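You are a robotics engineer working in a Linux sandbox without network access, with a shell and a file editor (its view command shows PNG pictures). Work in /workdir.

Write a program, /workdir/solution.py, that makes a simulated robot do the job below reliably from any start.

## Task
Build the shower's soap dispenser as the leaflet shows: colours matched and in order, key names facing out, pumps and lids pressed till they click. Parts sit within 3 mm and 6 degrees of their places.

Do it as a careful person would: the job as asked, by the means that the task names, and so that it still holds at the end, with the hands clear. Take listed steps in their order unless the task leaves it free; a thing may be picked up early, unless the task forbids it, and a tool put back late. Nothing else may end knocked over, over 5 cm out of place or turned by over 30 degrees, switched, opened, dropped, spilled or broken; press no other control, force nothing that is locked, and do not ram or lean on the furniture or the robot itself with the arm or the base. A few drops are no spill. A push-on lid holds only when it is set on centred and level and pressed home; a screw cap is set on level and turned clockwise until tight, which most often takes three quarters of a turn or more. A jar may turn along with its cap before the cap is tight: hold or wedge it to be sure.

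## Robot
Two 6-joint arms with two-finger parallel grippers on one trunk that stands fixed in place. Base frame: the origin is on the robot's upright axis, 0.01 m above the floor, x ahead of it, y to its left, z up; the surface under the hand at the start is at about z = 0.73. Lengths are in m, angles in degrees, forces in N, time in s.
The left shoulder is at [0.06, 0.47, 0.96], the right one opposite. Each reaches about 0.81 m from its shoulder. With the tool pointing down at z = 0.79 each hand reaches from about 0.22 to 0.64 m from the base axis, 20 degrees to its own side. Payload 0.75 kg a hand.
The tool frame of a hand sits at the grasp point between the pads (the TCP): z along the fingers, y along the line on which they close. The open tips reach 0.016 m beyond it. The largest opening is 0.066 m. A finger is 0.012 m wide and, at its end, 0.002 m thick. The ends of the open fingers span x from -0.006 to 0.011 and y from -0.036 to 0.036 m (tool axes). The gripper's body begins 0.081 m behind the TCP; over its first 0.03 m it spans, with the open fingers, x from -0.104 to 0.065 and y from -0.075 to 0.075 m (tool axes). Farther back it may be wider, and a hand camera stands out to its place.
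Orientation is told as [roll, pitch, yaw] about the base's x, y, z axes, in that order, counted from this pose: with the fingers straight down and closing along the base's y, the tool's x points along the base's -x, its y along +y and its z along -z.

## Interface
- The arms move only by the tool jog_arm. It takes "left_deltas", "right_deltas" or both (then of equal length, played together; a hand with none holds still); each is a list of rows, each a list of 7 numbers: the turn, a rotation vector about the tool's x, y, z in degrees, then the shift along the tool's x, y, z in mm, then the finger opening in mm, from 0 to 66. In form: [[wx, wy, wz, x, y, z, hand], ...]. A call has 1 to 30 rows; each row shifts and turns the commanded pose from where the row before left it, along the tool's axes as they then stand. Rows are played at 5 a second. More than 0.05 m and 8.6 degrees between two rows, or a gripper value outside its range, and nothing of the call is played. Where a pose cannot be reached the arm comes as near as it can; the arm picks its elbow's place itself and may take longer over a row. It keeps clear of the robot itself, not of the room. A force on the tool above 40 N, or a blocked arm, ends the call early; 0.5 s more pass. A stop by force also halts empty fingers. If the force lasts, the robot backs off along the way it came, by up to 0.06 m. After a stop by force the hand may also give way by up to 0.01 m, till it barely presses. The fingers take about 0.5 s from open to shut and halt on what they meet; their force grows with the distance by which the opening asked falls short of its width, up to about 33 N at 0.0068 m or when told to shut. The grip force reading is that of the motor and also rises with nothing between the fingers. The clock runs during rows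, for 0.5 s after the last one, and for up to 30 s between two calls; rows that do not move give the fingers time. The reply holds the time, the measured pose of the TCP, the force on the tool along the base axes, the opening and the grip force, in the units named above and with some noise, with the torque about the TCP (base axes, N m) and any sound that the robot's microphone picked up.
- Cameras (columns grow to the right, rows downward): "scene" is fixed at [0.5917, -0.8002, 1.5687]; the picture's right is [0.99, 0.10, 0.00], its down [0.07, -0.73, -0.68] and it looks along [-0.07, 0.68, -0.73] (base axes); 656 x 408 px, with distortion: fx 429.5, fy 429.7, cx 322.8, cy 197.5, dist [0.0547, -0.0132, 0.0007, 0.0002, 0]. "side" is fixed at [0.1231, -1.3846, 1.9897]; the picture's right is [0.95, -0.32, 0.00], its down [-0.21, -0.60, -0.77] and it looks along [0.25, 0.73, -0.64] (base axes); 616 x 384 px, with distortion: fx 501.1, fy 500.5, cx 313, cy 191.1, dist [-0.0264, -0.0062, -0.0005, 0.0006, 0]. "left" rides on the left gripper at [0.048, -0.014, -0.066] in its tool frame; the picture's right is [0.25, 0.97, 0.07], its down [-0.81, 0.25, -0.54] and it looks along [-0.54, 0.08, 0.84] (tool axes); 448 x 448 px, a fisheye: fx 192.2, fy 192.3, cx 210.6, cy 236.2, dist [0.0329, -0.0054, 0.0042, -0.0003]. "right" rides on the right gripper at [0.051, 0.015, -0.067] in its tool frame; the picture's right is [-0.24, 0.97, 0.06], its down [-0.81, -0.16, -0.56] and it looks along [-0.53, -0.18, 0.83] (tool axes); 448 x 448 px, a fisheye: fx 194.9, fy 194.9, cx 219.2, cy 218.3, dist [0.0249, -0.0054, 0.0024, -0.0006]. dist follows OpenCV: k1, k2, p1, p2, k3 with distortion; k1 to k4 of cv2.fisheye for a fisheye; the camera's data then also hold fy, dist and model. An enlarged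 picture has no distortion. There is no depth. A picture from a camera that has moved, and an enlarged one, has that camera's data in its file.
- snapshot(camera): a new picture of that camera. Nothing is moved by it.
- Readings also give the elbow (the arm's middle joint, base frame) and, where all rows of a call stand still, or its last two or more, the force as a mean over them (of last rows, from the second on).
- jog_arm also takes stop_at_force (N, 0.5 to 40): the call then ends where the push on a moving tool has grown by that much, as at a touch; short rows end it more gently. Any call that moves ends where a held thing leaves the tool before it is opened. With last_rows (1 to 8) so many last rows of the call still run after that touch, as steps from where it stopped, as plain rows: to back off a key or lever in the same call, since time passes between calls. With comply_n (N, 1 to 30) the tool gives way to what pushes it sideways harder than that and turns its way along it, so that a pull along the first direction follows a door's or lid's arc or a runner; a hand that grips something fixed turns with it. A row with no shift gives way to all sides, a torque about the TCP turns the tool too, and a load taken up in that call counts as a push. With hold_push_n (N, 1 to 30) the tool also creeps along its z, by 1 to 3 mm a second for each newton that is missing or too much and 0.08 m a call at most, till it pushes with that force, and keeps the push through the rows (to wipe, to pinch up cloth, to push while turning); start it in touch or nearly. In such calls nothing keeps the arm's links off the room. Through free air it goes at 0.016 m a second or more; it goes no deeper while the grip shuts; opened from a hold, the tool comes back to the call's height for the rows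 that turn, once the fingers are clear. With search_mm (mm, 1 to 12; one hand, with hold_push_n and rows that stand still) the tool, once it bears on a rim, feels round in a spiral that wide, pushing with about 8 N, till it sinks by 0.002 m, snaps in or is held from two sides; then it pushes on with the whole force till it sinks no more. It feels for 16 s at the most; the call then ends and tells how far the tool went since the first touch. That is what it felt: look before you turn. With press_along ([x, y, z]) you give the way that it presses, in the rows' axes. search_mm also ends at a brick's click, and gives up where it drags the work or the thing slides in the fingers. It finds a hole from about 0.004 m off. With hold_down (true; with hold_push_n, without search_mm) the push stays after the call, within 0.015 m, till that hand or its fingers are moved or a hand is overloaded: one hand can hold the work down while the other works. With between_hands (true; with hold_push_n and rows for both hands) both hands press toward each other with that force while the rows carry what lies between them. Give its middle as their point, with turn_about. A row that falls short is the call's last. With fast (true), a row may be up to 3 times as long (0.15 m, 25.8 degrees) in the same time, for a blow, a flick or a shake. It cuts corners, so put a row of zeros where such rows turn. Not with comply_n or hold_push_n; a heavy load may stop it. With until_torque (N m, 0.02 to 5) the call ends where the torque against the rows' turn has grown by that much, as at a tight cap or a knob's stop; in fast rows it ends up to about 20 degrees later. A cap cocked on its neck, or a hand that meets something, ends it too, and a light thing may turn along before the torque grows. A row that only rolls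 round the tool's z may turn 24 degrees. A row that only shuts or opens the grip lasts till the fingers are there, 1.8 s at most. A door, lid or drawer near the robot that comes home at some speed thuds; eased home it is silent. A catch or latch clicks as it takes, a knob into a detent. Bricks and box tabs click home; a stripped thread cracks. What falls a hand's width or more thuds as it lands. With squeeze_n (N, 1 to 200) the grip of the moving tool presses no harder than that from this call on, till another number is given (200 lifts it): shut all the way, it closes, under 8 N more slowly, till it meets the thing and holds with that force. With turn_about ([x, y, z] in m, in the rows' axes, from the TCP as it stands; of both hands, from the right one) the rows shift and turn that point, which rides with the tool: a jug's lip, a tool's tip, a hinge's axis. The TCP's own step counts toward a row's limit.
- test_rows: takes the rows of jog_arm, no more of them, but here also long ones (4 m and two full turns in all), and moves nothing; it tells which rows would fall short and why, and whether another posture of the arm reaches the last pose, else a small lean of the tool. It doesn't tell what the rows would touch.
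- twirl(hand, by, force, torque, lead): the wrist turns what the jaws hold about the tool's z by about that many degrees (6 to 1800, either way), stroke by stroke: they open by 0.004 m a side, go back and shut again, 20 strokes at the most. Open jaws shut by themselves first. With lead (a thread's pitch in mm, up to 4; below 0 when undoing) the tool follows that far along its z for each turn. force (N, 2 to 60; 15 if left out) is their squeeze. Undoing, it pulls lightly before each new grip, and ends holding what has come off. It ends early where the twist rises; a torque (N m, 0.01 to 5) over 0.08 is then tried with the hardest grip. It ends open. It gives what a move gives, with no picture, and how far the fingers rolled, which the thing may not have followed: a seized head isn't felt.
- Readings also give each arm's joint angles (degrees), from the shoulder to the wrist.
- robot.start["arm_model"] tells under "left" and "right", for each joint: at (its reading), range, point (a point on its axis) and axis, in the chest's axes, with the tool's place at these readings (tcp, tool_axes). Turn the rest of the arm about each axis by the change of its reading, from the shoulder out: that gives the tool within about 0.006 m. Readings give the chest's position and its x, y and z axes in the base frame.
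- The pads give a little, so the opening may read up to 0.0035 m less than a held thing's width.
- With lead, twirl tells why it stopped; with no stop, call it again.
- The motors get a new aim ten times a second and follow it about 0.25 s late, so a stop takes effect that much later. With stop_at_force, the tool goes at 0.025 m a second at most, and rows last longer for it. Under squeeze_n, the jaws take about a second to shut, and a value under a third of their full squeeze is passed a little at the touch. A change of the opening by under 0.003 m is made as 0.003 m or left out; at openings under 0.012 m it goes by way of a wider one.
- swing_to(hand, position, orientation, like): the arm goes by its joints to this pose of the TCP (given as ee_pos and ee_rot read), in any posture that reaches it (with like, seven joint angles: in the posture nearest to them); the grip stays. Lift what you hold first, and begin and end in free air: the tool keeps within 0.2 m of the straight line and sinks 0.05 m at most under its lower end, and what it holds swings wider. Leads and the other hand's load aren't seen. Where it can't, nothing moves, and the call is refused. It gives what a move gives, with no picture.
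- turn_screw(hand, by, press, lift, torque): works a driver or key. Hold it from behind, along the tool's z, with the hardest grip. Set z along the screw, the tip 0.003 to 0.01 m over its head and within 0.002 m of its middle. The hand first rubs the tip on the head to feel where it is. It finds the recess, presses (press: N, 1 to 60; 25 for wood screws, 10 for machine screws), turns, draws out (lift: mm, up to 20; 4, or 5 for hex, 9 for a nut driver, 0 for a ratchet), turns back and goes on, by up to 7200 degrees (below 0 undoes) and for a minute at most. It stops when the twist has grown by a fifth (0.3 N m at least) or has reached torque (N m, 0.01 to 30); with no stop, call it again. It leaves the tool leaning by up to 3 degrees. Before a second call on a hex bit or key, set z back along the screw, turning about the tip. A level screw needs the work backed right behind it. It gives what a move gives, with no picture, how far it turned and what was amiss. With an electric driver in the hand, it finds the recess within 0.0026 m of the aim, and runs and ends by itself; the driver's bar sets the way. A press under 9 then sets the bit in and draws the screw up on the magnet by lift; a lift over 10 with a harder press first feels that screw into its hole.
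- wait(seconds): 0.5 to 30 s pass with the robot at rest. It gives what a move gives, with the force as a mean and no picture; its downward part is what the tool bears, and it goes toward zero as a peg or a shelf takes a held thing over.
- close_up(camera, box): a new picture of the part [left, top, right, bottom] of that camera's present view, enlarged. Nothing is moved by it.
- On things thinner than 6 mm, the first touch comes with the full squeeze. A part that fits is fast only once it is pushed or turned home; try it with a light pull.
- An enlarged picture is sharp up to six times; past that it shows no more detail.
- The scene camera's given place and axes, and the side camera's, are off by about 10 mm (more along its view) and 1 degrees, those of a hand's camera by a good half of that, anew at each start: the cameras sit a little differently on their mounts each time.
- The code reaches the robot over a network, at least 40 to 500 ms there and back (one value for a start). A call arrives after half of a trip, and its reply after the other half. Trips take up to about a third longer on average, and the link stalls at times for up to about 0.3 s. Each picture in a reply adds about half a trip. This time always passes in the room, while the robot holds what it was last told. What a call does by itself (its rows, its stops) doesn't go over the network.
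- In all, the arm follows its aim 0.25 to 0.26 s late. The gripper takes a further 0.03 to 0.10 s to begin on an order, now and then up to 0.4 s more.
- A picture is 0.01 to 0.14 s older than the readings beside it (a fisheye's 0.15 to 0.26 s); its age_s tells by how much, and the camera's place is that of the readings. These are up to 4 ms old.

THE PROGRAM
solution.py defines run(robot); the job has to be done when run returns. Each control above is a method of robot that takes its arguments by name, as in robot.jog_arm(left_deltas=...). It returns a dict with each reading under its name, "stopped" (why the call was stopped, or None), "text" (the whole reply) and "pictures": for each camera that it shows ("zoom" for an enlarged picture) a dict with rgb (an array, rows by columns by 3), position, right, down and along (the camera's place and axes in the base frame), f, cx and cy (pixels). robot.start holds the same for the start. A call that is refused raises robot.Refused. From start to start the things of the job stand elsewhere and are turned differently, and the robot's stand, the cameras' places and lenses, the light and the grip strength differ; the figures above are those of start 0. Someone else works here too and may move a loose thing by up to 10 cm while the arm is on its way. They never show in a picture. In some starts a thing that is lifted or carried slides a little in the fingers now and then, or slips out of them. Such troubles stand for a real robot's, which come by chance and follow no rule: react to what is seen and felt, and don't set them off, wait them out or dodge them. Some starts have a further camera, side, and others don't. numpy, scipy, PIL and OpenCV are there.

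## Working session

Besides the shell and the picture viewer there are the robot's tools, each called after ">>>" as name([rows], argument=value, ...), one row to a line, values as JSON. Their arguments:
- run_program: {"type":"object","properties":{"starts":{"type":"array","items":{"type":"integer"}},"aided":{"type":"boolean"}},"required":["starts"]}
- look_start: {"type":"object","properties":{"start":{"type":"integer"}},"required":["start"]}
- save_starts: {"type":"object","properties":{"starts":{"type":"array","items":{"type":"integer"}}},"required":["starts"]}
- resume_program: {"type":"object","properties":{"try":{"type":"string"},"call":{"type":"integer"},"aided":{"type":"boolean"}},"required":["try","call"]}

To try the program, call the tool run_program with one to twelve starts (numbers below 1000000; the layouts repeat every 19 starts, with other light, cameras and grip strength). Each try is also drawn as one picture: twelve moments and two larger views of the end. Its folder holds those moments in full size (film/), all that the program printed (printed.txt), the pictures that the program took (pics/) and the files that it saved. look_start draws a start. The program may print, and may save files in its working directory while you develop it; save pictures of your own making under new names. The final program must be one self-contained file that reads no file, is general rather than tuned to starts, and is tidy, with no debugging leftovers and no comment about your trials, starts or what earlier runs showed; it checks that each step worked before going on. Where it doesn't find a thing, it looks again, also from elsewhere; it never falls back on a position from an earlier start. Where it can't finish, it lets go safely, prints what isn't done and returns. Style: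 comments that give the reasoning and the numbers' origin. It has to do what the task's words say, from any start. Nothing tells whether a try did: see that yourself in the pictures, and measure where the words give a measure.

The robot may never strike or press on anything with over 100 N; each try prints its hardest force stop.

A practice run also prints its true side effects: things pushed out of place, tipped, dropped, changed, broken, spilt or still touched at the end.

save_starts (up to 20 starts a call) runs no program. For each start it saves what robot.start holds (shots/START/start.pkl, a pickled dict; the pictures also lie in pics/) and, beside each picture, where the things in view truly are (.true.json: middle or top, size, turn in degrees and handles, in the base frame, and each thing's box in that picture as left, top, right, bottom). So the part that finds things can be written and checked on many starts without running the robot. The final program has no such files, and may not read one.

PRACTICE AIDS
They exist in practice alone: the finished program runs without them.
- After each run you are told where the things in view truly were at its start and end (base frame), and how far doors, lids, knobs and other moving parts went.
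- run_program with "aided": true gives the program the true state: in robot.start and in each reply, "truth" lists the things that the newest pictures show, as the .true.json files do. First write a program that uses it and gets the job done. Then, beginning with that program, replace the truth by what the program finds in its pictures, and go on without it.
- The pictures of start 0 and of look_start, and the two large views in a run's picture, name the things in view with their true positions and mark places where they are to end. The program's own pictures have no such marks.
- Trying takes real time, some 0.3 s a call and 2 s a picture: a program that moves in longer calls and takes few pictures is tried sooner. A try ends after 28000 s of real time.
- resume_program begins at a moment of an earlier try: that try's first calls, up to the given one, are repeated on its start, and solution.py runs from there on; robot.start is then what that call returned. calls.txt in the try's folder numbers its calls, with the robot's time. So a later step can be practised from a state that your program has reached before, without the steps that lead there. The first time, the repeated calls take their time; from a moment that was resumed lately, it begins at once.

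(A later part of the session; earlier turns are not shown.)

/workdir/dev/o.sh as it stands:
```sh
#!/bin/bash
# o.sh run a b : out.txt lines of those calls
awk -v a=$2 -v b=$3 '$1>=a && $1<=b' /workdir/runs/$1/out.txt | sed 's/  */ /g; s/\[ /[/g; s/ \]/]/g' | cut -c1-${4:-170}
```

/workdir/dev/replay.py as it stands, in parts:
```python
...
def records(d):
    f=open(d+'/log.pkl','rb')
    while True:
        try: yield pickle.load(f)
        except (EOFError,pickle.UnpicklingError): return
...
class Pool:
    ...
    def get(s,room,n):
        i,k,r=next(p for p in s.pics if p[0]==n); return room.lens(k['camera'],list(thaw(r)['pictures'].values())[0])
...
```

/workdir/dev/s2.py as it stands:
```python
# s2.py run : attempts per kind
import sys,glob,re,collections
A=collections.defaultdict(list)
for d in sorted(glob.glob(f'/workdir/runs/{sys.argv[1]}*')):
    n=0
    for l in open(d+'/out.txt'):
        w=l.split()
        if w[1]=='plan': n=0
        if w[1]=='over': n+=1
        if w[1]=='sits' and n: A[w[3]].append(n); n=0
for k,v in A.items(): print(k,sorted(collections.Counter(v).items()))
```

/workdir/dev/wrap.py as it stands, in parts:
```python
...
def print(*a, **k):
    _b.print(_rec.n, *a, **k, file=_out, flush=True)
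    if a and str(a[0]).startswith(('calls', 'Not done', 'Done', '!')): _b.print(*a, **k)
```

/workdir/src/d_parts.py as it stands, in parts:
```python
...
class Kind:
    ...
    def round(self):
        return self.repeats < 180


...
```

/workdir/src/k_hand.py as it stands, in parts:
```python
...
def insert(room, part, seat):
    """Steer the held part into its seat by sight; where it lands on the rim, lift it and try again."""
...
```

>>> run_program(starts=[109,110,111,112,113,114,115,116,117,118,119], aided=true)

```text
start 109: the program ran to its end; ended at 2526 s after 1221 calls; force stops 0; side effects: none; picture: runs/029_start109/film.png
truly, at the start (base frame, m): check valve middle [0.474, -0.131, 0.744], turned 83.0 degrees; green push key middle [0.264, 0.394, 0.751], turned -113.0 degrees; green soap tank middle [0.618, 0.543, 0.779], turned -91.0 degrees; filling strainer middle [0.501, -0.294, 0.751], turned 0.0 degrees; check valve middle [0.386, 0.055, 0.744], turned 26.0 degrees; orange push key middle [0.59, 0.338, 0.751], turned 119.0 degrees; orange soap tank middle [0.43, 0.645, 0.779], turned -21.0 degrees; filling strainer middle [0.558, -0.113, 0.751], turned 10.0 degrees; check valve middle [0.547, 0.159, 0.744], turned 55.0 degrees; purple push key middle [0.565, 0.452, 0.751], turned -111.0 degrees; purple soap tank middle [0.385, 0.419, 0.779], turned 49.0 degrees; filling strainer middle [0.353, -0.113, 0.751], turned 168.0 degrees; lock bar middle [0.256, 0.165, 0.738], turned -81.0 degrees; soap pump middle [0.58, 0.061, 0.751], turned -20.0 degrees; green tank lid middle [0.476, -0.04, 0.746], turned 89.0 degrees; soap pump middle [0.349, 0.287, 0.751], turned -134.0 degrees
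truly, at the end (base frame, m): check valve middle [0.464, 0.069, 0.82], turned 108.0 degrees; green push key middle [0.406, 0.222, 0.793], turned -84.0 degrees; green soap tank middle [0.447, 0.226, 0.852], turned -156.0 degrees; filling strainer middle [0.455, 0.148, 0.897], turned -45.0 degrees; check valve middle [0.447, 0.226, 0.82], turned 113.0 degrees; orange push key middle [0.415, 0.143, 0.793], turned -84.0 degrees; orange soap tank middle [0.455, 0.147, 0.852], turned -89.0 degrees; filling strainer middle [0.464, 0.067, 0.897], turned -43.0 degrees; purple push key middle [0.424, 0.064, 0.793], turned -84.0 degrees; purple soap tank middle [0.464, 0.068, 0.852], turned 6.0 degrees; lock bar middle [0.455, 0.148, 0.928], turned 96.0 degrees; soap pump middle [0.464, 0.069, 0.791], turned 166.0 degrees; green tank lid middle [0.447, 0.226, 0.904], turned 140.0 degrees; soap pump middle [0.447, 0.227, 0.791], turned 179.0 degrees; orange tank lid middle [0.455, 0.147, 0.904], turned 103.0 degrees; soap pump middle [0.455, 0.148, 0.791], turned -28.0 degrees
! Setback: the grey pump did not stay where it was set down 231
! Setback: the grey pump is not where it was 330
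Done: the dispenser is built.
calls 1221 wall 2250 in calls 1720 cpu 186 clock 2526 MB 278

start 110: the program ran to its end; ended at 2158 s after 1055 calls; force stops 0; side effects: none; picture: runs/029_start110/film.png
truly, at the start (base frame, m): check valve middle [0.274, -0.142, 0.762], turned -172.0 degrees; green push key middle [0.606, 0.531, 0.769], turned -71.0 degrees; green soap tank middle [0.583, 0.655, 0.795], turned 113.0 degrees; filling strainer middle [0.628, 0.151, 0.768], turned -109.0 degrees; check valve middle [0.649, 0.387, 0.762], turned -89.0 degrees; orange push key middle [0.462, -0.019, 0.769], turned -126.0 degrees; orange soap tank middle [0.624, 0.282, 0.795], turned -33.0 degrees; filling strainer middle [0.37, -0.006, 0.768], turned 177.0 degrees; check valve middle [0.57, 0.237, 0.762], turned 156.0 degrees; purple push key middle [0.557, -0.103, 0.769], turned 70.0 degrees; purple soap tank middle [0.392, 0.71, 0.795], turned 161.0 degrees; filling strainer middle [0.44, 0.558, 0.768], turned 31.0 degrees; lock bar middle [0.321, 0.265, 0.756], turned 88.0 degrees; soap pump middle [0.308, 0.073, 0.769], turned -125.0 degrees; green tank lid middle [0.621, 0.055, 0.764], turned -69.0 degrees; soap pump middle [0.531, -0.163, 0.769], turned 172.0 degrees
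truly, at the end (base frame, m): check valve middle [0.465, 0.137, 0.834], turned -137.0 degrees; green push key middle [0.439, 0.291, 0.808], turned -95.0 degrees; green soap tank middle [0.478, 0.288, 0.865], turned 29.0 degrees; filling strainer middle [0.471, 0.212, 0.907], turned -113.0 degrees; check valve middle [0.478, 0.288, 0.834], turned -44.0 degrees; orange push key middle [0.433, 0.215, 0.808], turned -95.0 degrees; orange soap tank middle [0.472, 0.212, 0.865], turned -78.0 degrees; filling strainer middle [0.465, 0.137, 0.907], turned -168.0 degrees; purple push key middle [0.427, 0.14, 0.808], turned -94.0 degrees; purple soap tank middle [0.465, 0.137, 0.865], turned 56.0 degrees; filling strainer middle [0.479, 0.288, 0.907], turned -34.0 degrees; lock bar middle [0.471, 0.212, 0.936], turned 85.0 degrees; soap pump middle [0.478, 0.288, 0.807], turned -144.0 degrees; green tank lid middle [0.478, 0.288, 0.914], turned -121.0 degrees; soap pump middle [0.471, 0.212, 0.807], turned -153.0 degrees; orange tank lid middle [0.472, 0.212, 0.914], turned -59.0 degrees
! Setback: the grey pump is not where it was 177
Done: the dispenser is built.
calls 1055 wall 2143 in calls 1455 cpu 231 clock 2158 MB 281

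start 111: the program ran to its end; ended at 2145 s after 1083 calls; force stops 0; side effects: none; picture: runs/029_start111/film.png
truly, at the start (base frame, m): check valve middle [0.38, -0.435, 0.756], turned 80.0 degrees; green push key middle [0.664, 0.226, 0.763], turned -16.0 degrees; green soap tank middle [0.713, 0.117, 0.789], turned 150.0 degrees; filling strainer middle [0.622, -0.05, 0.762], turned 22.0 degrees; check valve middle [0.317, -0.16, 0.756], turned -111.0 degrees; orange push key middle [0.635, 0.331, 0.763], turned 123.0 degrees; orange soap tank middle [0.489, 0.285, 0.789], turned -21.0 degrees; filling strainer middle [0.48, 0.602, 0.762], turned -173.0 degrees; check valve middle [0.517, -0.318, 0.756], turned -157.0 degrees; purple push key middle [0.61, 0.142, 0.763], turned -164.0 degrees; purple soap tank middle [0.764, 0.276, 0.789], turned -121.0 degrees; filling strainer middle [0.549, -0.135, 0.762], turned 4.0 degrees; lock bar middle [0.353, 0.18, 0.75], turned 67.0 degrees; soap pump middle [0.552, 0.061, 0.763], turned -98.0 degrees; green tank lid middle [0.467, -0.273, 0.758], turned -73.0 degrees; soap pump middle [0.375, -0.283, 0.763], turned 95.0 degrees
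truly, at the end (base frame, m): green push key middle [0.457, 0.146, 0.804], turned -104.0 degrees; green soap tank middle [0.496, 0.137, 0.862], turned -134.0 degrees; filling strainer middle [0.477, 0.061, 0.905], turned 40.0 degrees; check valve middle [0.496, 0.137, 0.83], turned -33.0 degrees; orange push key middle [0.439, 0.07, 0.804], turned -103.0 degrees; orange soap tank middle [0.478, 0.061, 0.862], turned -74.0 degrees; filling strainer middle [0.497, 0.136, 0.905], turned 64.0 degrees; purple push key middle [0.421, -0.006, 0.804], turned -104.0 degrees; purple soap tank middle [0.46, -0.015, 0.862], turned 176.0 degrees; filling strainer middle [0.461, -0.015, 0.905], turned 41.0 degrees; lock bar middle [0.477, 0.061, 0.936], turned -103.0 degrees; soap pump middle [0.46, -0.015, 0.802], turned 136.0 degrees; green tank lid middle [0.496, 0.137, 0.913], turned -28.0 degrees; soap pump middle [0.496, 0.137, 0.802], turned -143.0 degrees; orange tank lid middle [0.478, 0.061, 0.913], turned -177.0 degrees; soap pump middle [0.478, 0.061, 0.802], turned -174.0 degrees
! Setback: the left arm cannot go straight on from here 189
Done: the dispenser is built.
calls 1083 wall 2158 in calls 1451 cpu 231 clock 2145 MB 275

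start 112: the program ran to its end; ended at 2139 s after 1088 calls; force stops 0; side effects: none; picture: runs/029_start112/film.png
truly, at the start (base frame, m): check valve middle [0.362, -0.072, 0.758], turned -78.0 degrees; green push key middle [0.536, 0.225, 0.764], turned -176.0 degrees; green soap tank middle [0.46, 0.453, 0.79], turned -8.0 degrees; filling strainer middle [0.669, 0.365, 0.763], turned 92.0 degrees; check valve middle [0.253, -0.324, 0.758], turned -20.0 degrees; orange push key middle [0.385, -0.244, 0.764], turned 9.0 degrees; orange soap tank middle [0.313, 0.437, 0.79], turned 21.0 degrees; filling strainer middle [0.413, -0.088, 0.763], turned 60.0 degrees; check valve middle [0.493, 0.308, 0.758], turned -23.0 degrees; purple push key middle [0.347, -0.165, 0.764], turned -84.0 degrees; purple soap tank middle [0.622, 0.497, 0.79], turned -60.0 degrees; filling strainer middle [0.591, 0.352, 0.763], turned -89.0 degrees; lock bar middle [0.287, 0.04, 0.752], turned -93.0 degrees; soap pump middle [0.423, 0.606, 0.764], turned 28.0 degrees; green tank lid middle [0.462, -0.142, 0.76], turned -174.0 degrees; soap pump middle [0.513, 0.079, 0.764], turned -84.0 degrees
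truly, at the end (base frame, m): check valve middle [0.446, 0.013, 0.828], turned -82.0 degrees; green push key middle [0.416, 0.163, 0.803], turned -93.0 degrees; green soap tank middle [0.454, 0.161, 0.858], turned -62.0 degrees; filling strainer middle [0.45, 0.088, 0.9], turned 59.0 degrees; check valve middle [0.45, 0.087, 0.828], turned -83.0 degrees; orange push key middle [0.412, 0.09, 0.803], turned -93.0 degrees; orange soap tank middle [0.45, 0.088, 0.858], turned -23.0 degrees; filling strainer middle [0.447, 0.013, 0.9], turned 116.0 degrees; purple push key middle [0.408, 0.015, 0.803], turned -93.0 degrees; purple soap tank middle [0.446, 0.013, 0.858], turned -113.0 degrees; lock bar middle [0.45, 0.087, 0.929], turned -93.0 degrees; soap pump middle [0.454, 0.161, 0.801], turned -154.0 degrees; green tank lid middle [0.454, 0.161, 0.907], turned -130.0 degrees; soap pump middle [0.446, 0.013, 0.801], turned 149.0 degrees; orange tank lid middle [0.45, 0.088, 0.907], turned 50.0 degrees; soap pump middle [0.45, 0.087, 0.801], turned -164.0 degrees
Done: the dispenser is built.
calls 1088 wall 2176 in calls 1506 cpu 218 clock 2139 MB 274

start 113: the program ran to its end; ended at 2417 s after 1143 calls; force stops 0; side effects: none; picture: runs/029_start113/film.png
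truly, at the start (base frame, m): check valve middle [0.42, -0.1, 0.758], turned -172.0 degrees; green push key middle [0.571, -0.332, 0.765], turned -66.0 degrees; green soap tank middle [0.662, 0.445, 0.791], turned 17.0 degrees; filling strainer middle [0.342, -0.065, 0.764], turned 58.0 degrees; check valve middle [0.533, 0.326, 0.758], turned -27.0 degrees; orange push key middle [0.488, 0.479, 0.765], turned 72.0 degrees; orange soap tank middle [0.531, 0.591, 0.791], turned 148.0 degrees; filling strainer middle [0.764, 0.418, 0.764], turned 101.0 degrees; check valve middle [0.368, -0.151, 0.758], turned 98.0 degrees; purple push key middle [0.602, 0.124, 0.765], turned -32.0 degrees; purple soap tank middle [0.592, 0.199, 0.791], turned 15.0 degrees; filling strainer middle [0.615, -0.095, 0.764], turned -79.0 degrees; lock bar middle [0.332, 0.268, 0.752], turned -92.0 degrees; soap pump middle [0.478, -0.054, 0.765], turned 138.0 degrees; green tank lid middle [0.432, 0.33, 0.76], turned -177.0 degrees; soap pump middle [0.612, 0.024, 0.765], turned -75.0 degrees
truly, at the end (base frame, m): check valve middle [0.484, 0.15, 0.83], turned -128.0 degrees; green push key middle [0.453, 0.229, 0.804], turned -96.0 degrees; green soap tank middle [0.492, 0.226, 0.861], turned 66.0 degrees; filling strainer middle [0.484, 0.15, 0.903], turned 81.0 degrees; check valve middle [0.492, 0.226, 0.83], turned -83.0 degrees; orange push key middle [0.445, 0.154, 0.804], turned -96.0 degrees; orange soap tank middle [0.484, 0.15, 0.861], turned 72.0 degrees; filling strainer middle [0.492, 0.226, 0.903], turned 96.0 degrees; check valve middle [0.475, 0.075, 0.83], turned 122.0 degrees; purple push key middle [0.437, 0.079, 0.804], turned -96.0 degrees; purple soap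 tank middle [0.476, 0.075, 0.861], turned -41.0 degrees; filling strainer middle [0.475, 0.075, 0.903], turned -44.0 degrees; lock bar middle [0.483, 0.15, 0.933], turned -96.0 degrees; soap pump middle [0.476, 0.075, 0.802], turned 161.0 degrees; green tank lid middle [0.492, 0.226, 0.911], turned 47.0 degrees; soap pump middle [0.492, 0.226, 0.802], turned -170.0 degrees
! Setback: the green tank is not where it was 732
Done: the dispenser is built.
calls 1143 wall 2296 in calls 1601 cpu 228 clock 2417 MB 275

start 114: the program ran to its end; ended at 2625 s after 1260 calls; force stops 0; side effects: none; picture: runs/029_start114/film.png
truly, at the start (base frame, m): check valve middle [0.509, -0.376, 0.743], turned 137.0 degrees; green push key middle [0.731, -0.217, 0.749], turned -32.0 degrees; green soap tank middle [0.68, 0.129, 0.775], turned 11.0 degrees; filling strainer middle [0.661, -0.06, 0.749], turned -77.0 degrees; check valve middle [0.478, 0.133, 0.743], turned 5.0 degrees; orange push key middle [0.571, -0.405, 0.749], turned -166.0 degrees; orange soap tank middle [0.339, 0.461, 0.775], turned -77.0 degrees; filling strainer middle [0.518, 0.301, 0.749], turned 22.0 degrees; check valve middle [0.742, -0.31, 0.743], turned 40.0 degrees; purple push key middle [0.525, -0.251, 0.749], turned 19.0 degrees; purple soap tank middle [0.556, 0.178, 0.775], turned 2.0 degrees; filling strainer middle [0.748, -0.423, 0.749], turned -36.0 degrees; lock bar middle [0.452, -0.091, 0.737], turned -72.0 degrees; soap pump middle [0.457, 0.234, 0.749], turned -122.0 degrees; green tank lid middle [0.34, 0.127, 0.745], turned -88.0 degrees; soap pump middle [0.667, -0.138, 0.749], turned 157.0 degrees
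truly, at the end (base frame, m): check valve middle [0.522, -0.006, 0.815], turned -148.0 degrees; green push key middle [0.466, 0.058, 0.789], turned -76.0 degrees; green soap tank middle [0.504, 0.068, 0.846], turned -45.0 degrees; filling strainer middle [0.542, -0.079, 0.888], turned -140.0 degrees; orange push key middle [0.485, -0.015, 0.789], turned -76.0 degrees; orange soap tank middle [0.522, -0.006, 0.846], turned -54.0 degrees; filling strainer middle [0.503, 0.068, 0.888], turned -54.0 degrees; check valve middle [0.541, -0.079, 0.815], turned 24.0 degrees; purple push key middle [0.504, -0.088, 0.789], turned -76.0 degrees; purple soap tank middle [0.541, -0.079, 0.846], turned 36.0 degrees; filling strainer middle [0.522, -0.006, 0.888], turned 8.0 degrees; lock bar middle [0.523, -0.006, 0.917], turned -76.0 degrees; soap pump middle [0.522, -0.006, 0.787], turned 174.0 degrees; green tank lid middle [0.504, 0.068, 0.895], turned -134.0 degrees; soap pump middle [0.541, -0.079, 0.787], turned 125.0 degrees; orange tank lid middle [0.522, -0.006, 0.895], turned -100.0 degrees
! Setback: the grey bar could not be carried anywhere in that grip 263
! Setback: the grey bar could not be carried anywhere in that grip 338
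Done: the dispenser is built.
calls 1260 wall 2501 in calls 1721 cpu 326 clock 2625 MB 272

start 115: the program ran to its end; ended at 2264 s after 1038 calls; force stops 0; side effects: none; picture: runs/029_start115/film.png
truly, at the start (base frame, m): check valve middle [0.327, -0.052, 0.758], turned -176.0 degrees; green push key middle [0.329, 0.534, 0.764], turned -4.0 degrees; green soap tank middle [0.356, 0.692, 0.79], turned 151.0 degrees; filling strainer middle [0.442, 0.15, 0.764], turned 60.0 degrees; check valve middle [0.43, 0.069, 0.758], turned -33.0 degrees; orange push key middle [0.303, 0.1, 0.764], turned -124.0 degrees; orange soap tank middle [0.623, 0.353, 0.79], turned 110.0 degrees; filling strainer middle [0.564, 0.305, 0.764], turned -165.0 degrees; check valve middle [0.525, 0.268, 0.758], turned -115.0 degrees; purple push key middle [0.559, 0.445, 0.764], turned 165.0 degrees; purple soap tank middle [0.271, 0.575, 0.79], turned 39.0 degrees; filling strainer middle [0.368, 0.142, 0.764], turned -42.0 degrees; lock bar middle [0.302, 0.304, 0.752], turned 109.0 degrees; soap pump middle [0.532, 0.027, 0.764], turned 25.0 degrees; green tank lid middle [0.584, 0.677, 0.76], turned 122.0 degrees; soap pump middle [0.285, 0.667, 0.764], turned -7.0 degrees
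truly, at the end (base frame, m): check valve middle [0.449, 0.278, 0.828], turned -158.0 degrees; green push key middle [0.389, 0.419, 0.803], turned -81.0 degrees; green soap tank middle [0.427, 0.425, 0.859], turned 69.0 degrees; filling strainer middle [0.427, 0.425, 0.9], turned 69.0 degrees; check valve middle [0.438, 0.351, 0.828], turned -5.0 degrees; orange push key middle [0.4, 0.345, 0.803], turned -81.0 degrees; orange soap tank middle [0.438, 0.351, 0.859], turned 68.0 degrees; filling strainer middle [0.45, 0.278, 0.9], turned -176.0 degrees; check valve middle [0.426, 0.425, 0.828], turned -176.0 degrees; purple push key middle [0.411, 0.272, 0.803], turned -81.0 degrees; purple soap tank middle [0.45, 0.277, 0.859], turned -52.0 degrees; filling strainer middle [0.438, 0.351, 0.9], turned -14.0 degrees; lock bar middle [0.438, 0.351, 0.929], turned 99.0 degrees; soap pump middle [0.426, 0.425, 0.801], turned -143.0 degrees; green tank lid middle [0.427, 0.425, 0.907], turned 61.0 degrees; soap pump middle [0.449, 0.278, 0.801], turned 128.0 degrees
! Setback: the grey pump is not where it was 264
Done: the dispenser is built.
calls 1038 wall 2161 in calls 1521 cpu 212 clock 2264 MB 288

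start 116: the program ran to its end; ended at 2324 s after 1156 calls; force stops 0; side effects: none; picture: runs/029_start116/film.png
truly, at the start (base frame, m): check valve middle [0.299, -0.26, 0.753], turned -173.0 degrees; green push key middle [0.428, -0.353, 0.76], turned 79.0 degrees; green soap tank middle [0.36, 0.263, 0.787], turned -119.0 degrees; filling strainer middle [0.536, 0.025, 0.759], turned 42.0 degrees; check valve middle [0.415, -0.19, 0.753], turned 46.0 degrees; orange push key middle [0.574, -0.068, 0.76], turned 147.0 degrees; orange soap tank middle [0.405, 0.414, 0.787], turned 65.0 degrees; filling strainer middle [0.533, -0.165, 0.759], turned -23.0 degrees; check valve middle [0.643, -0.382, 0.753], turned -80.0 degrees; purple push key middle [0.55, -0.345, 0.76], turned -49.0 degrees; purple soap tank middle [0.432, 0.313, 0.787], turned 174.0 degrees; filling strainer middle [0.588, 0.276, 0.759], turned -76.0 degrees; lock bar middle [0.355, 0.002, 0.747], turned -83.0 degrees; soap pump middle [0.509, 0.256, 0.76], turned 6.0 degrees; green tank lid middle [0.329, -0.379, 0.755], turned 88.0 degrees; soap pump middle [0.437, -0.246, 0.76], turned -89.0 degrees
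truly, at the end (base frame, m): check valve middle [0.437, 0.135, 0.827], turned 111.0 degrees; green push key middle [0.397, 0.131, 0.801], turned -86.0 degrees; green soap tank middle [0.437, 0.135, 0.859], turned -156.0 degrees; filling strainer middle [0.444, 0.056, 0.903], turned 15.0 degrees; orange push key middle [0.403, 0.053, 0.801], turned -86.0 degrees; orange soap tank middle [0.443, 0.056, 0.859], turned 28.0 degrees; filling strainer middle [0.448, -0.021, 0.903], turned 2.0 degrees; check valve middle [0.449, -0.021, 0.827], turned -116.0 degrees; purple push key middle [0.409, -0.024, 0.801], turned -86.0 degrees; purple soap tank middle [0.448, -0.022, 0.859], turned 98.0 degrees; filling strainer middle [0.437, 0.134, 0.903], turned -123.0 degrees; lock bar middle [0.442, 0.057, 0.933], turned -86.0 degrees; soap pump middle [0.437, 0.134, 0.799], turned 180.0 degrees; green tank lid middle [0.437, 0.135, 0.91], turned 160.0 degrees; soap pump middle [0.449, -0.021, 0.799], turned 174.0 degrees; orange tank lid middle [0.443, 0.056, 0.91], turned -124.0 degrees
Done: the dispenser is built.
calls 1156 wall 2261 in calls 1564 cpu 235 clock 2324 MB 274

start 117: the program ran to its end; ended at 2340 s after 1164 calls; force stops 0; side effects: none; picture: runs/029_start117/film.png
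truly, at the start (base frame, m): check valve middle [0.427, 0.162, 0.761], turned 174.0 degrees; green push key middle [0.502, -0.007, 0.767], turned 20.0 degrees; green soap tank middle [0.505, 0.336, 0.794], turned -20.0 degrees; filling strainer middle [0.583, 0.388, 0.767], turned -90.0 degrees; check valve middle [0.398, -0.21, 0.761], turned 9.0 degrees; orange push key middle [0.237, 0.758, 0.767], turned 39.0 degrees; orange soap tank middle [0.405, 0.821, 0.794], turned 177.0 degrees; filling strainer middle [0.355, 0.481, 0.767], turned 40.0 degrees; check valve middle [0.562, 0.118, 0.761], turned 109.0 degrees; purple push key middle [0.589, -0.107, 0.767], turned 74.0 degrees; purple soap tank middle [0.559, 0.627, 0.794], turned 126.0 degrees; filling strainer middle [0.378, 0.581, 0.767], turned 162.0 degrees; lock bar middle [0.292, 0.243, 0.755], turned 115.0 degrees; soap pump middle [0.58, -0.172, 0.767], turned 139.0 degrees; green tank lid middle [0.562, 0.037, 0.763], turned 96.0 degrees; soap pump middle [0.447, 0.563, 0.767], turned -72.0 degrees
truly, at the end (base frame, m): check valve middle [0.435, 0.323, 0.833], turned -123.0 degrees; green push key middle [0.38, 0.388, 0.807], turned -77.0 degrees; green soap tank middle [0.418, 0.397, 0.864], turned -47.0 degrees; filling strainer middle [0.435, 0.322, 0.907], turned -97.0 degrees; check valve middle [0.417, 0.397, 0.833], turned 142.0 degrees; orange push key middle [0.397, 0.314, 0.807], turned -77.0 degrees; orange soap tank middle [0.436, 0.323, 0.864], turned 90.0 degrees; filling strainer middle [0.418, 0.398, 0.907], turned -66.0 degrees; check valve middle [0.452, 0.248, 0.833], turned 82.0 degrees; purple push key middle [0.414, 0.239, 0.807], turned -77.0 degrees; purple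 soap tank middle [0.452, 0.248, 0.864], turned 59.0 degrees; filling strainer middle [0.453, 0.249, 0.907], turned 95.0 degrees; lock bar middle [0.435, 0.322, 0.937], turned 103.0 degrees; soap pump middle [0.452, 0.248, 0.806], turned 151.0 degrees; green tank lid middle [0.418, 0.397, 0.915], turned 89.0 degrees; soap pump middle [0.418, 0.397, 0.806], turned -137.0 degrees
Done: the dispenser is built.
calls 1164 wall 2285 in calls 1611 cpu 221 clock 2340 MB 280

start 118: the program ran to its end; ended at 2490 s after 1083 calls; force stops 0; side effects: none; picture: runs/029_start118/film.png
truly, at the start (base frame, m): check valve middle [0.579, -0.364, 0.748], turned -167.0 degrees; green push key middle [0.684, 0.327, 0.754], turned 129.0 degrees; green soap tank middle [0.446, 0.347, 0.78], turned -147.0 degrees; filling strainer middle [0.777, 0.461, 0.754], turned 7.0 degrees; check valve middle [0.413, 0.126, 0.748], turned 73.0 degrees; orange push key middle [0.469, -0.075, 0.754], turned -40.0 degrees; orange soap tank middle [0.477, 0.56, 0.78], turned 76.0 degrees; filling strainer middle [0.408, -0.245, 0.754], turned -12.0 degrees; check valve middle [0.689, 0.543, 0.748], turned 62.0 degrees; purple push key middle [0.566, -0.053, 0.754], turned 137.0 degrees; purple soap tank middle [0.615, 0.045, 0.78], turned 160.0 degrees; filling strainer middle [0.622, -0.138, 0.754], turned 132.0 degrees; lock bar middle [0.321, 0.074, 0.742], turned -102.0 degrees; soap pump middle [0.577, 0.325, 0.754], turned -39.0 degrees; green tank lid middle [0.504, 0.385, 0.75], turned -99.0 degrees; soap pump middle [0.41, -0.324, 0.754], turned -174.0 degrees
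truly, at the end (base frame, m): green push key middle [0.473, 0.184, 0.793], turned -97.0 degrees; green soap tank middle [0.511, 0.18, 0.848], turned 165.0 degrees; filling strainer middle [0.512, 0.179, 0.889], turned 0.0 degrees; check valve middle [0.501, 0.106, 0.818], turned 77.0 degrees; orange push key middle [0.464, 0.111, 0.793], turned -97.0 degrees; orange soap tank middle [0.502, 0.107, 0.848], turned -1.0 degrees; check valve middle [0.492, 0.033, 0.818], turned 5.0 degrees; purple push key middle [0.455, 0.038, 0.793], turned -97.0 degrees; purple soap tank middle [0.493, 0.033, 0.848], turned 143.0 degrees; filling strainer middle [0.492, 0.033, 0.889], turned -155.0 degrees; lock bar middle [0.501, 0.106, 0.918], turned -97.0 degrees; soap pump middle [0.511, 0.18, 0.791], turned -167.0 degrees; green tank lid middle [0.511, 0.18, 0.897], turned -145.0 degrees; soap pump middle [0.492, 0.033, 0.791], turned -43.0 degrees; orange tank lid middle [0.502, 0.107, 0.897], turned -120.0 degrees; soap pump middle [0.501, 0.106, 0.791], turned -155.0 degrees
! Setback: the blue valve is not where it was 364
Done: the dispenser is built.
calls 1083 wall 2263 in calls 1610 cpu 208 clock 2489 MB 285

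start 119: the program ran to its end; ended at 2291 s after 1017 calls; force stops 0; side effects: none; picture: runs/029_start119/film.png
truly, at the start (base frame, m): check valve middle [0.653, -0.196, 0.746], turned 71.0 degrees; green push key middle [0.639, 0.208, 0.753], turned -112.0 degrees; green soap tank middle [0.557, 0.016, 0.779], turned -36.0 degrees; filling strainer middle [0.446, 0.178, 0.752], turned -45.0 degrees; check valve middle [0.358, -0.35, 0.746], turned 84.0 degrees; orange push key middle [0.604, -0.476, 0.753], turned 63.0 degrees; orange soap tank middle [0.339, 0.161, 0.779], turned 83.0 degrees; filling strainer middle [0.61, -0.05, 0.752], turned -67.0 degrees; check valve middle [0.516, 0.139, 0.746], turned -59.0 degrees; purple push key middle [0.492, -0.533, 0.753], turned 121.0 degrees; purple soap tank middle [0.497, 0.388, 0.779], turned -78.0 degrees; filling strainer middle [0.614, -0.143, 0.752], turned 172.0 degrees; lock bar middle [0.33, -0.012, 0.741], turned -115.0 degrees; soap pump middle [0.287, 0.293, 0.753], turned -121.0 degrees; green tank lid middle [0.412, -0.49, 0.748], turned 169.0 degrees; soap pump middle [0.435, -0.43, 0.753], turned 170.0 degrees
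truly, at the end (base frame, m): check valve middle [0.462, 0.009, 0.819], turned 81.0 degrees; green push key middle [0.423, 0.005, 0.793], turned -84.0 degrees; green soap tank middle [0.462, 0.009, 0.85], turned -20.0 degrees; filling strainer middle [0.463, 0.01, 0.892], turned -119.0 degrees; check valve middle [0.477, -0.142, 0.819], turned 127.0 degrees; orange push key middle [0.431, -0.07, 0.793], turned -84.0 degrees; orange soap tank middle [0.47, -0.067, 0.85], turned 88.0 degrees; filling strainer middle [0.469, -0.067, 0.892], turned -51.0 degrees; check valve middle [0.47, -0.067, 0.819], turned -43.0 degrees; purple push key middle [0.439, -0.146, 0.793], turned -84.0 degrees; purple soap tank middle [0.478, -0.142, 0.85], turned -133.0 degrees; filling strainer middle [0.478, -0.142, 0.892], turned -129.0 degrees; lock bar middle [0.47, -0.066, 0.922], turned -84.0 degrees; soap pump middle [0.462, 0.009, 0.791], turned -164.0 degrees; green tank lid middle [0.462, 0.009, 0.9], turned 162.0 degrees; soap pump middle [0.477, -0.142, 0.791], turned 165.0 degrees
Done: the dispenser is built.
calls 1017 wall 2155 in calls 1552 cpu 186 clock 2291 MB 271
```

View /workdir/runs/029_start114/film.png

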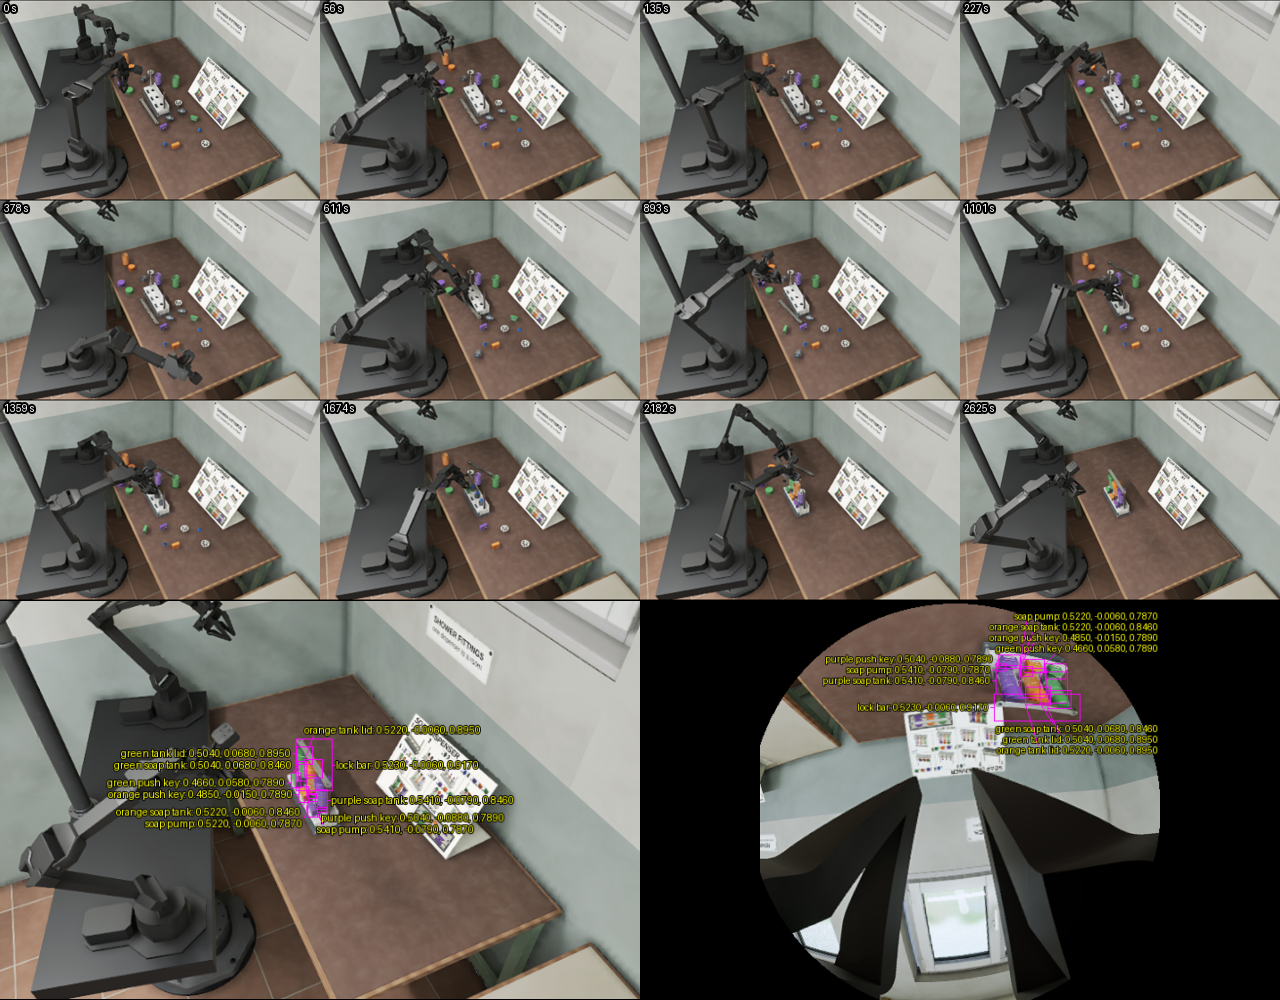

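```bash
cd /workdir && python3 dev/s2.py 029; python3 - <<'EOF'
import glob,re
for d in sorted(glob.glob('/workdir/runs/029*')):
    L=[re.sub(r'\[ ','[',re.sub(' +',' ',l)).strip() for l in open(d+'/out.txt') if ' TEXT ' not in l]
    o=[]
    for i,l in enumerate(L):
        if ' plan ' in l: part=l.split()[3]
        if ' press ' in l and ' press ' not in L[i+1]:
            f=re.findall(r'\[(.*?)\]',l); o.append(f"{part[0]}{l.split()[2]}{'S' if 'snap' in l else '-'}{l.split()[-1][0]}(fz{float(f[0].split()[2]):.0f},z{float(f[1].split()[2]):.0f})")
    print(d[-3:],*o)
EOF
grep -h TEXT runs/029*/out.txt | cut -d' ' -f3- | sort | uniq -c
```

```text
pump [(1, 17), (2, 7), (3, 3), (4, 1), (5, 4), (7, 1)]
valve [(1, 29), (2, 3), (3, 1)]
key [(1, 25), (2, 5), (3, 1), (4, 1), (5, 1)]
tank [(1, 33)]
strainer [(1, 32), (2, 1)]
lid [(1, 27), (2, 6)]
bar [(1, 9), (2, 2)]
109 p16Sh(fz21,z-0) p16Sh(fz20,z-0) p19Sh(fz23,z-0) l16Sh(fz20,z0) l19-h(fz22,z-6) l19St(fz24,z-4) l13Sh(fz16,z-0)
110 p16Sh(fz21,z-0) p19Sh(fz24,z-0) p16Sh(fz19,z0) l13Sh(fz18,z-0) l13Sh(fz17,z-0) l13Sh(fz18,z0)
111 p16Sh(fz21,z-1) p16Sh(fz21,z-0) p16Sh(fz20,z-0) l19Sh(fz15,z-0) l13Sh(fz17,z-0)
112 p19Sh(fz24,z0) p16Sh(fz22,z-0) p16Sh(fz20,z-0) l16Sh(fz20,z-0) l16Sh(fz21,z-0) l16Sh(fz22,z-0)
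113 p16Sh(fz20,z0) p16Sh(fz21,z0) p16Sh(fz21,z-1) l10Sh(fz16,z-0) l16Sh(fz20,z-0) l16Sh(fz21,z-0)
114 p16Sh(fz20,z0) p19Sh(fz23,z-1) p16Sh(fz21,z0) l10Sh(fz14,z-0) l10Sh(fz15,z0) l13Sh(fz17,z-0)
115 p16Sh(fz18,z-0) p16Sh(fz19,z0) p19Sh(fz22,z-1) l10Sh(fz16,z-0) l10Sh(fz16,z-0) l16Sh(fz18,z-0)
116 p19Sh(fz21,z-1) p16Sh(fz20,z-1) p16Sh(fz18,z-0) l10Sh(fz14,z-0) l10Sh(fz12,z-1) l10Sh(fz16,z-0)
117 p13Sh(fz16,z-1) p13Sh(fz18,z0) p16Sh(fz20,z-1) l19Sh(fz24,z-1) l13Sh(fz18,z-0) l10Sh(fz12,z-0)
118 p16Sh(fz21,z-1) p16Sh(fz20,z-0) p16Sh(fz20,z-0) l16Sh(fz21,z-1) l13Sh(fz16,z-0) l16Sh(fz21,z-1)
119 p16Sh(fz20,z0) p19Sh(fz22,z-0) p19Sh(fz20,z-0) l13Sh(fz17,z0) l13Sh(fz18,z-1) l13Sh(fz17,z-0)
     66 heard: snap
```

```bash
cd /workdir && dev/o.sh 029_start109 160 250 | grep -v identify; echo; dev/o.sh 029_start111 160 215| grep -v identify; echo; dev/o.sh 029_start114 165 420 | grep -v -e identify -e lower
```

```text
173 adjust 0.85 [0.33 0.36 0.37 0.41 0.48 0.5] [array([0.002, 0.005, -0.001, -0.001, -0.004, -0.001, 0.]), array([-0.007, 0.011, 0.001, 0.001, 0.001, -0.002, 0.])]
173 plan grey bar 5.8 moves 2 left grip 72 [1.2 0.3]
181 grey bar found [-0.3 -0.2 0.5 -0.4 -0.2 1.] 0.79
186 grip [-0.1 -0.6 0.9] [0.3 0.4 -0.1 0.4 -0.7 0.8] -4.1
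189 best fit grey bar [0.12 0.62 0.61 0.64 0.48 0.55 0.4] [-4.7 -0.6 13.5 1.7 2.7 0.1]
189 plan grey bar 5.2 moves 2 left grip 72 [0. 0.9]
197 best fit grey bar [0.75 0.65 0.75 0.74 0.66 0.63 0.59] [0.1 -0.4 -0. -0.9 -0.1 0.]
199 lower [0. -0. 0.2 -0.5 0.4 2.1] [0.2 -0.5 1.4]
200 lower [-0.3 -0.3 0.3 0.6 -2. 0.9] [-4.1 -1.2 7.5]
201 lower [-0.7 -0.4 0.2 1. -2.3 0.6] [2.1 -3.2 10.7]
204 plan grey pump 5.9 moves 2 left grip 36 [0. 0.]
211 grey pump found [0.2 -0.1 0. 0.8 1.2 0.8] 0.89
216 grip [0.6 -0.2 1.3] [-0.2 -0.2 -0.1 -1. -0. 1.4] -0.7
223 best fit grey pump [0.89 0.88 0.88 0.91 0.89 0.89 0.88] [-0.3 0.1 -16.3 -0.4 -0.2 0.1]
226 lower [-0.2 0.1 -0.3 0.8 2.9 0.4] [0.9 0.2 2.]
227 lower [-0.1 -0.1 -0.3 -0.6 1.2 0.] [-4.3 3.6 4.3]
228 lower [-0. -0.1 -0.4 -2.7 1.1 -0.2] [-3.5 3.1 9.1]
231 ! Setback: the grey pump did not stay where it was set down 231
245 plan grey pump 3.8 moves 1 left grip 31 [0.4 1.4]

161 pale purple key scene 1 0.51 0.51
161 pale purple key side -1 0.36 0.0
161 pale purple key scene 1 0.51 0.51
161 pale purple key side -1 0.36 0.0
180 adjust 0.8 [0.01 0.04 0.06 0.21 0.23 0.39] [array([0.003, 0.007, -0. , -0.001, -0. , -0. , 0.]), array([-0.002, 0.007, 0.001, 0.001, 0.003, -0.002, 0.])]
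180 plan grey pump 10.6 moves 2 left grip 38 [4.3 0.8]
189 grey pump found [-0. 0. -0. 0.3 0.3 -0.3] 0.75
189 ! Setback: the left arm cannot go straight on from here 189
189 plan grey pump 9.5 moves 2 left grip 38 [3.2 0.6]
195 grey pump found [-0.5 0.5 0. -0.3 0.1 0.5] 0.75
199 grip [-0.8 -0.2 0.1] [0.3 -0. -0.1 -1.3 -0.4 -0.3] -5.8
202 best fit grey pump [0.78 0.78 0.77 0.78 0.76 0.78 0.79] [0.5 -2.7 11. -0.2 0.3 1.]
202 plan grey pump 6.3 moves 2 left grip 38 [0. 0.5]
209 best fit grey pump [0.88 0.9 0.87 0.89 0.9 0.9 0.91] [0. -0.1 -3.5 0.1 0.1 0.]
211 lower [0.1 -0.1 -0.1 1.3 0.4 0.9] [-2.1 0.9 3.5]
212 lower [0.2 -0.2 -0.3 -2.1 1.3 -0.8] [-6.1 0.8 8.2]
215 plan grey pump 5.4 moves 1 right grip 30 [0.3 3.1]

167 adjust 0.82 [0.33 0.35 0.37 0.4 0.41 0.41] [array([-0.001, -0. , 0. , 0.001, -0. , -0.003, 0.]), array([-0.001, 0.017, -0. , 0. , 0. , -0.003, 0.])]
167 plan grey pump 8.9 moves 2 right grip 42 [2.4 0.1]
174 grey pump found [0.2 0.1 -0. -0.6 0.7 0.6] 0.89
183 grip [-1.4 -0.5 -0.9] [0.4 0. 0.4 -1.8 -1.4 -0.8] -0.7
186 best fit grey pump [0.83 0.83 0.83 0.83 0.83 0.83 0.83] [-0.2 -0. 17.9 0. 0.1 -0.3]
186 plan grey pump 6.4 moves 2 right grip 38 [0. 0.2]
193 best fit grey pump [0.9 0.91 0.92 0.9 0.9 0.75 0.92] [-0. 0.2 6.3 0.1 -0.1 0.]
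199 plan grey strainer 10.1 moves 2 right grip 72 [4.8 0.8]
206 grey strainer found [-0.1 1.2 0. -0.7 -0.2 -0.1] 0.89
219 grip [0.6 0.2 -0.] [0. -0.1 0.4 0.7 -0.5 0.] -1.4
222 best fit grey strainer [0.84 0.88 0.88 0.85 0.87 0.89 0.87] [0.2 0.2 -4. -0.2 0.3 0.1]
222 plan grey strainer 5.3 moves 2 right grip 72 [0. 0.8]
230 best fit grey strainer [0.84 0.82 0.85 0.86 0.83 0.83 0.47] [-0.3 0.1 -9.8 -0.3 -0.2 -0.1]
236 plan grey bar 8.2 moves 2 left grip 74 [2.2 0.6]
246 grey bar found [-0.2 -0.2 0. -0.5 0.4 0.1] 0.62
253 grip [0.7 0.1 -0.4] [-0.2 0.2 -0.2 1.1 1.2 0.1] 0.9
256 best fit grey bar [0.15 0.69 0.72 0.46 0.6 0.58 0.39] [-23.1 -0.5 6.3 -0.4 -11.4 0.4]
263 ! Setback: the grey bar could not be carried anywhere in that grip 263
283 plan green key 8.8 moves 2 right grip 147 [2.9 0.8]
290 green key found [-0.6 -0.1 -0.6 0.5 -1. 0.5] 0.86
296 grip [1. -0. -0.2] [-0.5 -0.1 0.4 0.3 0.8 -0.5] -3.7
299 best fit green key [0.75 0.77 0.74 0.77 0.77 0.84 0.74] [3.2 -0.3 1.1 0.6 2.4 -0.4]
299 plan green key 5.9 moves 2 right grip 144 [0. 0.4]
306 best fit green key [0.85 0.83 0.82 0.86 0.83 0.84 0.87] [-2. -5.6 -0.9 2.2 -1.3 -1.1]
312 plan grey bar 8.1 moves 2 left grip 74 [1.4 0.8]
322 grey bar found [-0. -0.3 0.2 -1.7 -0.9 2.1] 0.73
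328 grip [-0.3 -0.8 -0.8] [-0.1 -0.4 -0.1 -0.8 -0.4 -1.] 0.9
331 best fit grey bar [0.74 0.66 0.7 0.69 0.56 0.52 0.56] [-14. 1.9 0.6 -0.4 -4.1 1.8]
338 ! Setback: the grey bar could not be carried anywhere in that grip 338
358 plan grey bar 8.3 moves 2 left grip 72 [1.9 0.5]
368 grey bar found [-0.1 -0.1 0.2 -0.8 -0.2 1.1] 0.73
373 grip [-0.1 0.8 -0.4] [-0.5 -0.4 -0.4 -0.3 3.4 -0.7] 1.0
376 best fit grey bar [0.78 0.77 0.56 0.77 0.6 0.78 0.75] [-11.9 1. 2.3 -0.1 -5.6 0.6]
376 plan grey bar 8.9 moves 2 left grip 72 [0. 3.1]
383 best fit grey bar [0.7 0.59 0.61 0.68 0.65 0.71 0.71] [4.9 -0.1 0.2 -0.3 0.7 -0.4]
389 plan grey pump 4.1 moves 1 right grip 31 [0.5 1.6]
399 grey pump found [0.2 0.1 0. -0.2 -0.4 1.6] 0.91
409 grip [-0.2 0.2 -0.3] [-0.1 -0.2 0. -0.6 -0.7 -0.1] -1.5
```

```bash
cd /workdir && cat dev/v5.py; cat > dev/tr.py <<'EOF'
# tr.py run name a b : truth of things whose name holds this, when it changes
from replay import *
last={}
for i,(n,k,r) in enumerate(records('/workdir/runs/'+sys.argv[1])):
    if i>int(sys.argv[4]): break
    if i<int(sys.argv[3]) or isinstance(r,str): continue
    for t in r.get('truth') or []:
        if sys.argv[2] in t['name']:
            key=(t['name'],tuple(np.round(t.get('middle',t.get('top')),3)))
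            if key not in last: last[key]=1; print(i,{a:b for a,b in t.items() if a not in('box','boxes','handles')})
EOF
python3 dev/tr.py 029_start109 pump 223 246;  python3 dev/tr.py 029_start114 bar 240 390; python3 dev/v5.py 029_start114 a1 330 'd0246*' 'd0256*' 'd0331*' 'd0383*'
```

```text
# v5.py run out [width] patterns... : pack debug pictures
import sys,glob,cv2,numpy as np
d,out,h=sys.argv[1:4]; h=int(h); fs=sorted({f for p in sys.argv[4:] for f in glob.glob(f'/workdir/runs/{d}/d*{p}*.[jp][pn]g')})
rows=[[]]; W=1800
for f in fs:
    im=cv2.imread(f); im=cv2.resize(im,(im.shape[1]*h//im.shape[0],h),interpolation=cv2.INTER_AREA)[:,:W].copy(); cv2.putText(im,f.split('/')[-1][1:-4],(3,14),0,.5,(0,255,255),1)
    if sum(i.shape[1] for i in rows[-1])+im.shape[1]>W: rows.append([])
    rows[-1].append(im)
rows=[np.hstack(r) for r in rows if r]; W=max(r.shape[1] for r in rows)
cv2.imwrite(f'/workdir/pics/{out}.png',np.vstack([np.pad(r,((0,0),(0,W-r.shape[1]),(0,0))) for r in rows])); print(len(fs),len(rows))Traceback (most recent call last):
  File "/workdir/dev/tr.py", line 9, in <module>
    key=(t['name'],tuple(np.round(t.get('middle',t.get('top')),3)))
                         ~~~~~~~~^^^^^^^^^^^^^^^^^^^^^^^^^^^^^^^^
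    return _wrapfunc(a, 'round', decimals=decimals, out=out)
    return _wrapit(obj, method, *args, **kwds)
    result = getattr(arr, method)(*args, **kwds)
TypeError: unsupported operand type(s) for *: 'NoneType' and 'float'
Traceback (most recent call last):
  File "/workdir/dev/tr.py", line 9, in <module>
    key=(t['name'],tuple(np.round(t.get('middle',t.get('top')),3)))
                         ~~~~~~~~^^^^^^^^^^^^^^^^^^^^^^^^^^^^^^^^
TypeError: unsupported operand type(s) for *: 'NoneType' and 'float'
Traceback (most recent call last):
  File "/workdir/dev/v5.py", line 9, in <module>
    rows=[np.hstack(r) for r in rows if r]; W=max(r.shape[1] for r in rows)
                                              ~~~^^^^^^^^^^^^^^^^^^^^^^^^^^
ValueError: max() iterable argument is empty
```

```bash
cd /workdir && python3 - <<'EOF'
import sys; sys.path.insert(0,'dev')
from replay import *
n,k,r=next(records('runs/029_start109')); print(len(r['truth']), r['truth'][0], r['truth'][-1])
EOF
python3 dev/v5.py 029_start114 a1 330 0246 0256 0331 0383;  python3 dev/v5.py 029_start109 a2 330 0223 0231
```

```text
16 {'name': 'check valve', 'centre': [0.474, -0.131, 0.744], 'size': [0.024, 0.024, 0.026], 'yaw': 83.0, 'tilt': 0, 'foot_top_z': [0.731, 0.757]} {'name': 'soap pump', 'centre': [0.349, 0.287, 0.751], 'size': [0.04, 0.04, 0.052], 'yaw': -134.0, 'tilt': 90, 'foot_top_z': [0.731, 0.771]}
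4 2
2 1
```

```bash
cd /workdir && sed -i "s/t.get('middle',t.get('top'))/t['centre']/; s/('box','boxes','handles')/('size','foot_top_z')/" dev/tr.py; python3 dev/tr.py 029_start109 pump 223 246;  python3 dev/tr.py 029_start114 bar 240 390
```

```text
223 {'name': 'soap pump', 'centre': [0.58, 0.061, 0.751], 'yaw': -20.0, 'tilt': 90}
223 {'name': 'soap pump', 'centre': [0.283, 0.214, 0.795], 'yaw': -75.0, 'tilt': 90}
224 {'name': 'soap pump', 'centre': [0.286, 0.213, 0.756], 'yaw': -33.0, 'tilt': 90}
225 {'name': 'soap pump', 'centre': [0.285, 0.214, 0.756], 'yaw': -33.0, 'tilt': 90}
226 {'name': 'soap pump', 'centre': [0.283, 0.215, 0.753], 'yaw': -35.0, 'tilt': 90}
227 {'name': 'soap pump', 'centre': [0.284, 0.214, 0.751], 'yaw': -34.0, 'tilt': 90}
228 {'name': 'soap pump', 'centre': [0.286, 0.212, 0.751], 'yaw': -34.0, 'tilt': 90}
229 {'name': 'soap pump', 'centre': [0.27, 0.223, 0.751], 'yaw': 147.0, 'tilt': 90}
240 {'name': 'lock bar', 'centre': [0.452, -0.091, 0.737], 'yaw': -72.0, 'tilt': 0}
253 {'name': 'lock bar', 'centre': [0.458, -0.09, 0.738], 'yaw': -65.0, 'tilt': 4}
254 {'name': 'lock bar', 'centre': [0.457, -0.089, 0.781], 'yaw': -65.0, 'tilt': 4}
257 {'name': 'lock bar', 'centre': [0.456, -0.088, 0.769], 'yaw': -65.0, 'tilt': 4}
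258 {'name': 'lock bar', 'centre': [0.458, -0.091, 0.76], 'yaw': -65.0, 'tilt': 4}
259 {'name': 'lock bar', 'centre': [0.457, -0.088, 0.747], 'yaw': -65.0, 'tilt': 4}
260 {'name': 'lock bar', 'centre': [0.458, -0.09, 0.741], 'yaw': -64.0, 'tilt': 5}
261 {'name': 'lock bar', 'centre': [0.46, -0.092, 0.741], 'yaw': -64.0, 'tilt': 5}
262 {'name': 'lock bar', 'centre': [0.458, -0.093, 0.74], 'yaw': -64.0, 'tilt': 15}
328 {'name': 'lock bar', 'centre': [0.459, -0.093, 0.742], 'yaw': -63.0, 'tilt': 2}
329 {'name': 'lock bar', 'centre': [0.458, -0.093, 0.786], 'yaw': -63.0, 'tilt': 2}
332 {'name': 'lock bar', 'centre': [0.455, -0.09, 0.769], 'yaw': -63.0, 'tilt': 2}
333 {'name': 'lock bar', 'centre': [0.458, -0.093, 0.759], 'yaw': -63.0, 'tilt': 2}
334 {'name': 'lock bar', 'centre': [0.456, -0.092, 0.748], 'yaw': -63.0, 'tilt': 2}
335 {'name': 'lock bar', 'centre': [0.458, -0.094, 0.741], 'yaw': -63.0, 'tilt': 2}
336 {'name': 'lock bar', 'centre': [0.458, -0.095, 0.738], 'yaw': -63.0, 'tilt': 3}
337 {'name': 'lock bar', 'centre': [0.459, -0.095, 0.737], 'yaw': -63.0, 'tilt': 0}
373 {'name': 'lock bar', 'centre': [0.457, -0.096, 0.737], 'yaw': -62.0, 'tilt': 0}
374 {'name': 'lock bar', 'centre': [0.458, -0.094, 0.779], 'yaw': -62.0, 'tilt': 0}
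377 {'name': 'lock bar', 'centre': [0.457, -0.093, 0.779], 'yaw': -61.0, 'tilt': 1}
378 {'name': 'lock bar', 'centre': [0.635, 0.118, 0.95], 'yaw': -42.0, 'tilt': 15}
379 {'name': 'lock bar', 'centre': [0.602, 0.35, 0.851], 'yaw': -50.0, 'tilt': 13}
381 {'name': 'lock bar', 'centre': [0.602, 0.351, 0.85], 'yaw': -50.0, 'tilt': 12}
382 {'name': 'lock bar', 'centre': [0.604, 0.348, 0.782], 'yaw': -50.0, 'tilt': 12}
384 {'name': 'lock bar', 'centre': [0.601, 0.346, 0.743], 'yaw': -50.0, 'tilt': 8}
385 {'name': 'lock bar', 'centre': [0.604, 0.346, 0.739], 'yaw': -50.0, 'tilt': 7}
387 {'name': 'lock bar', 'centre': [0.604, 0.346, 0.737], 'yaw': -50.0, 'tilt': 0}
```

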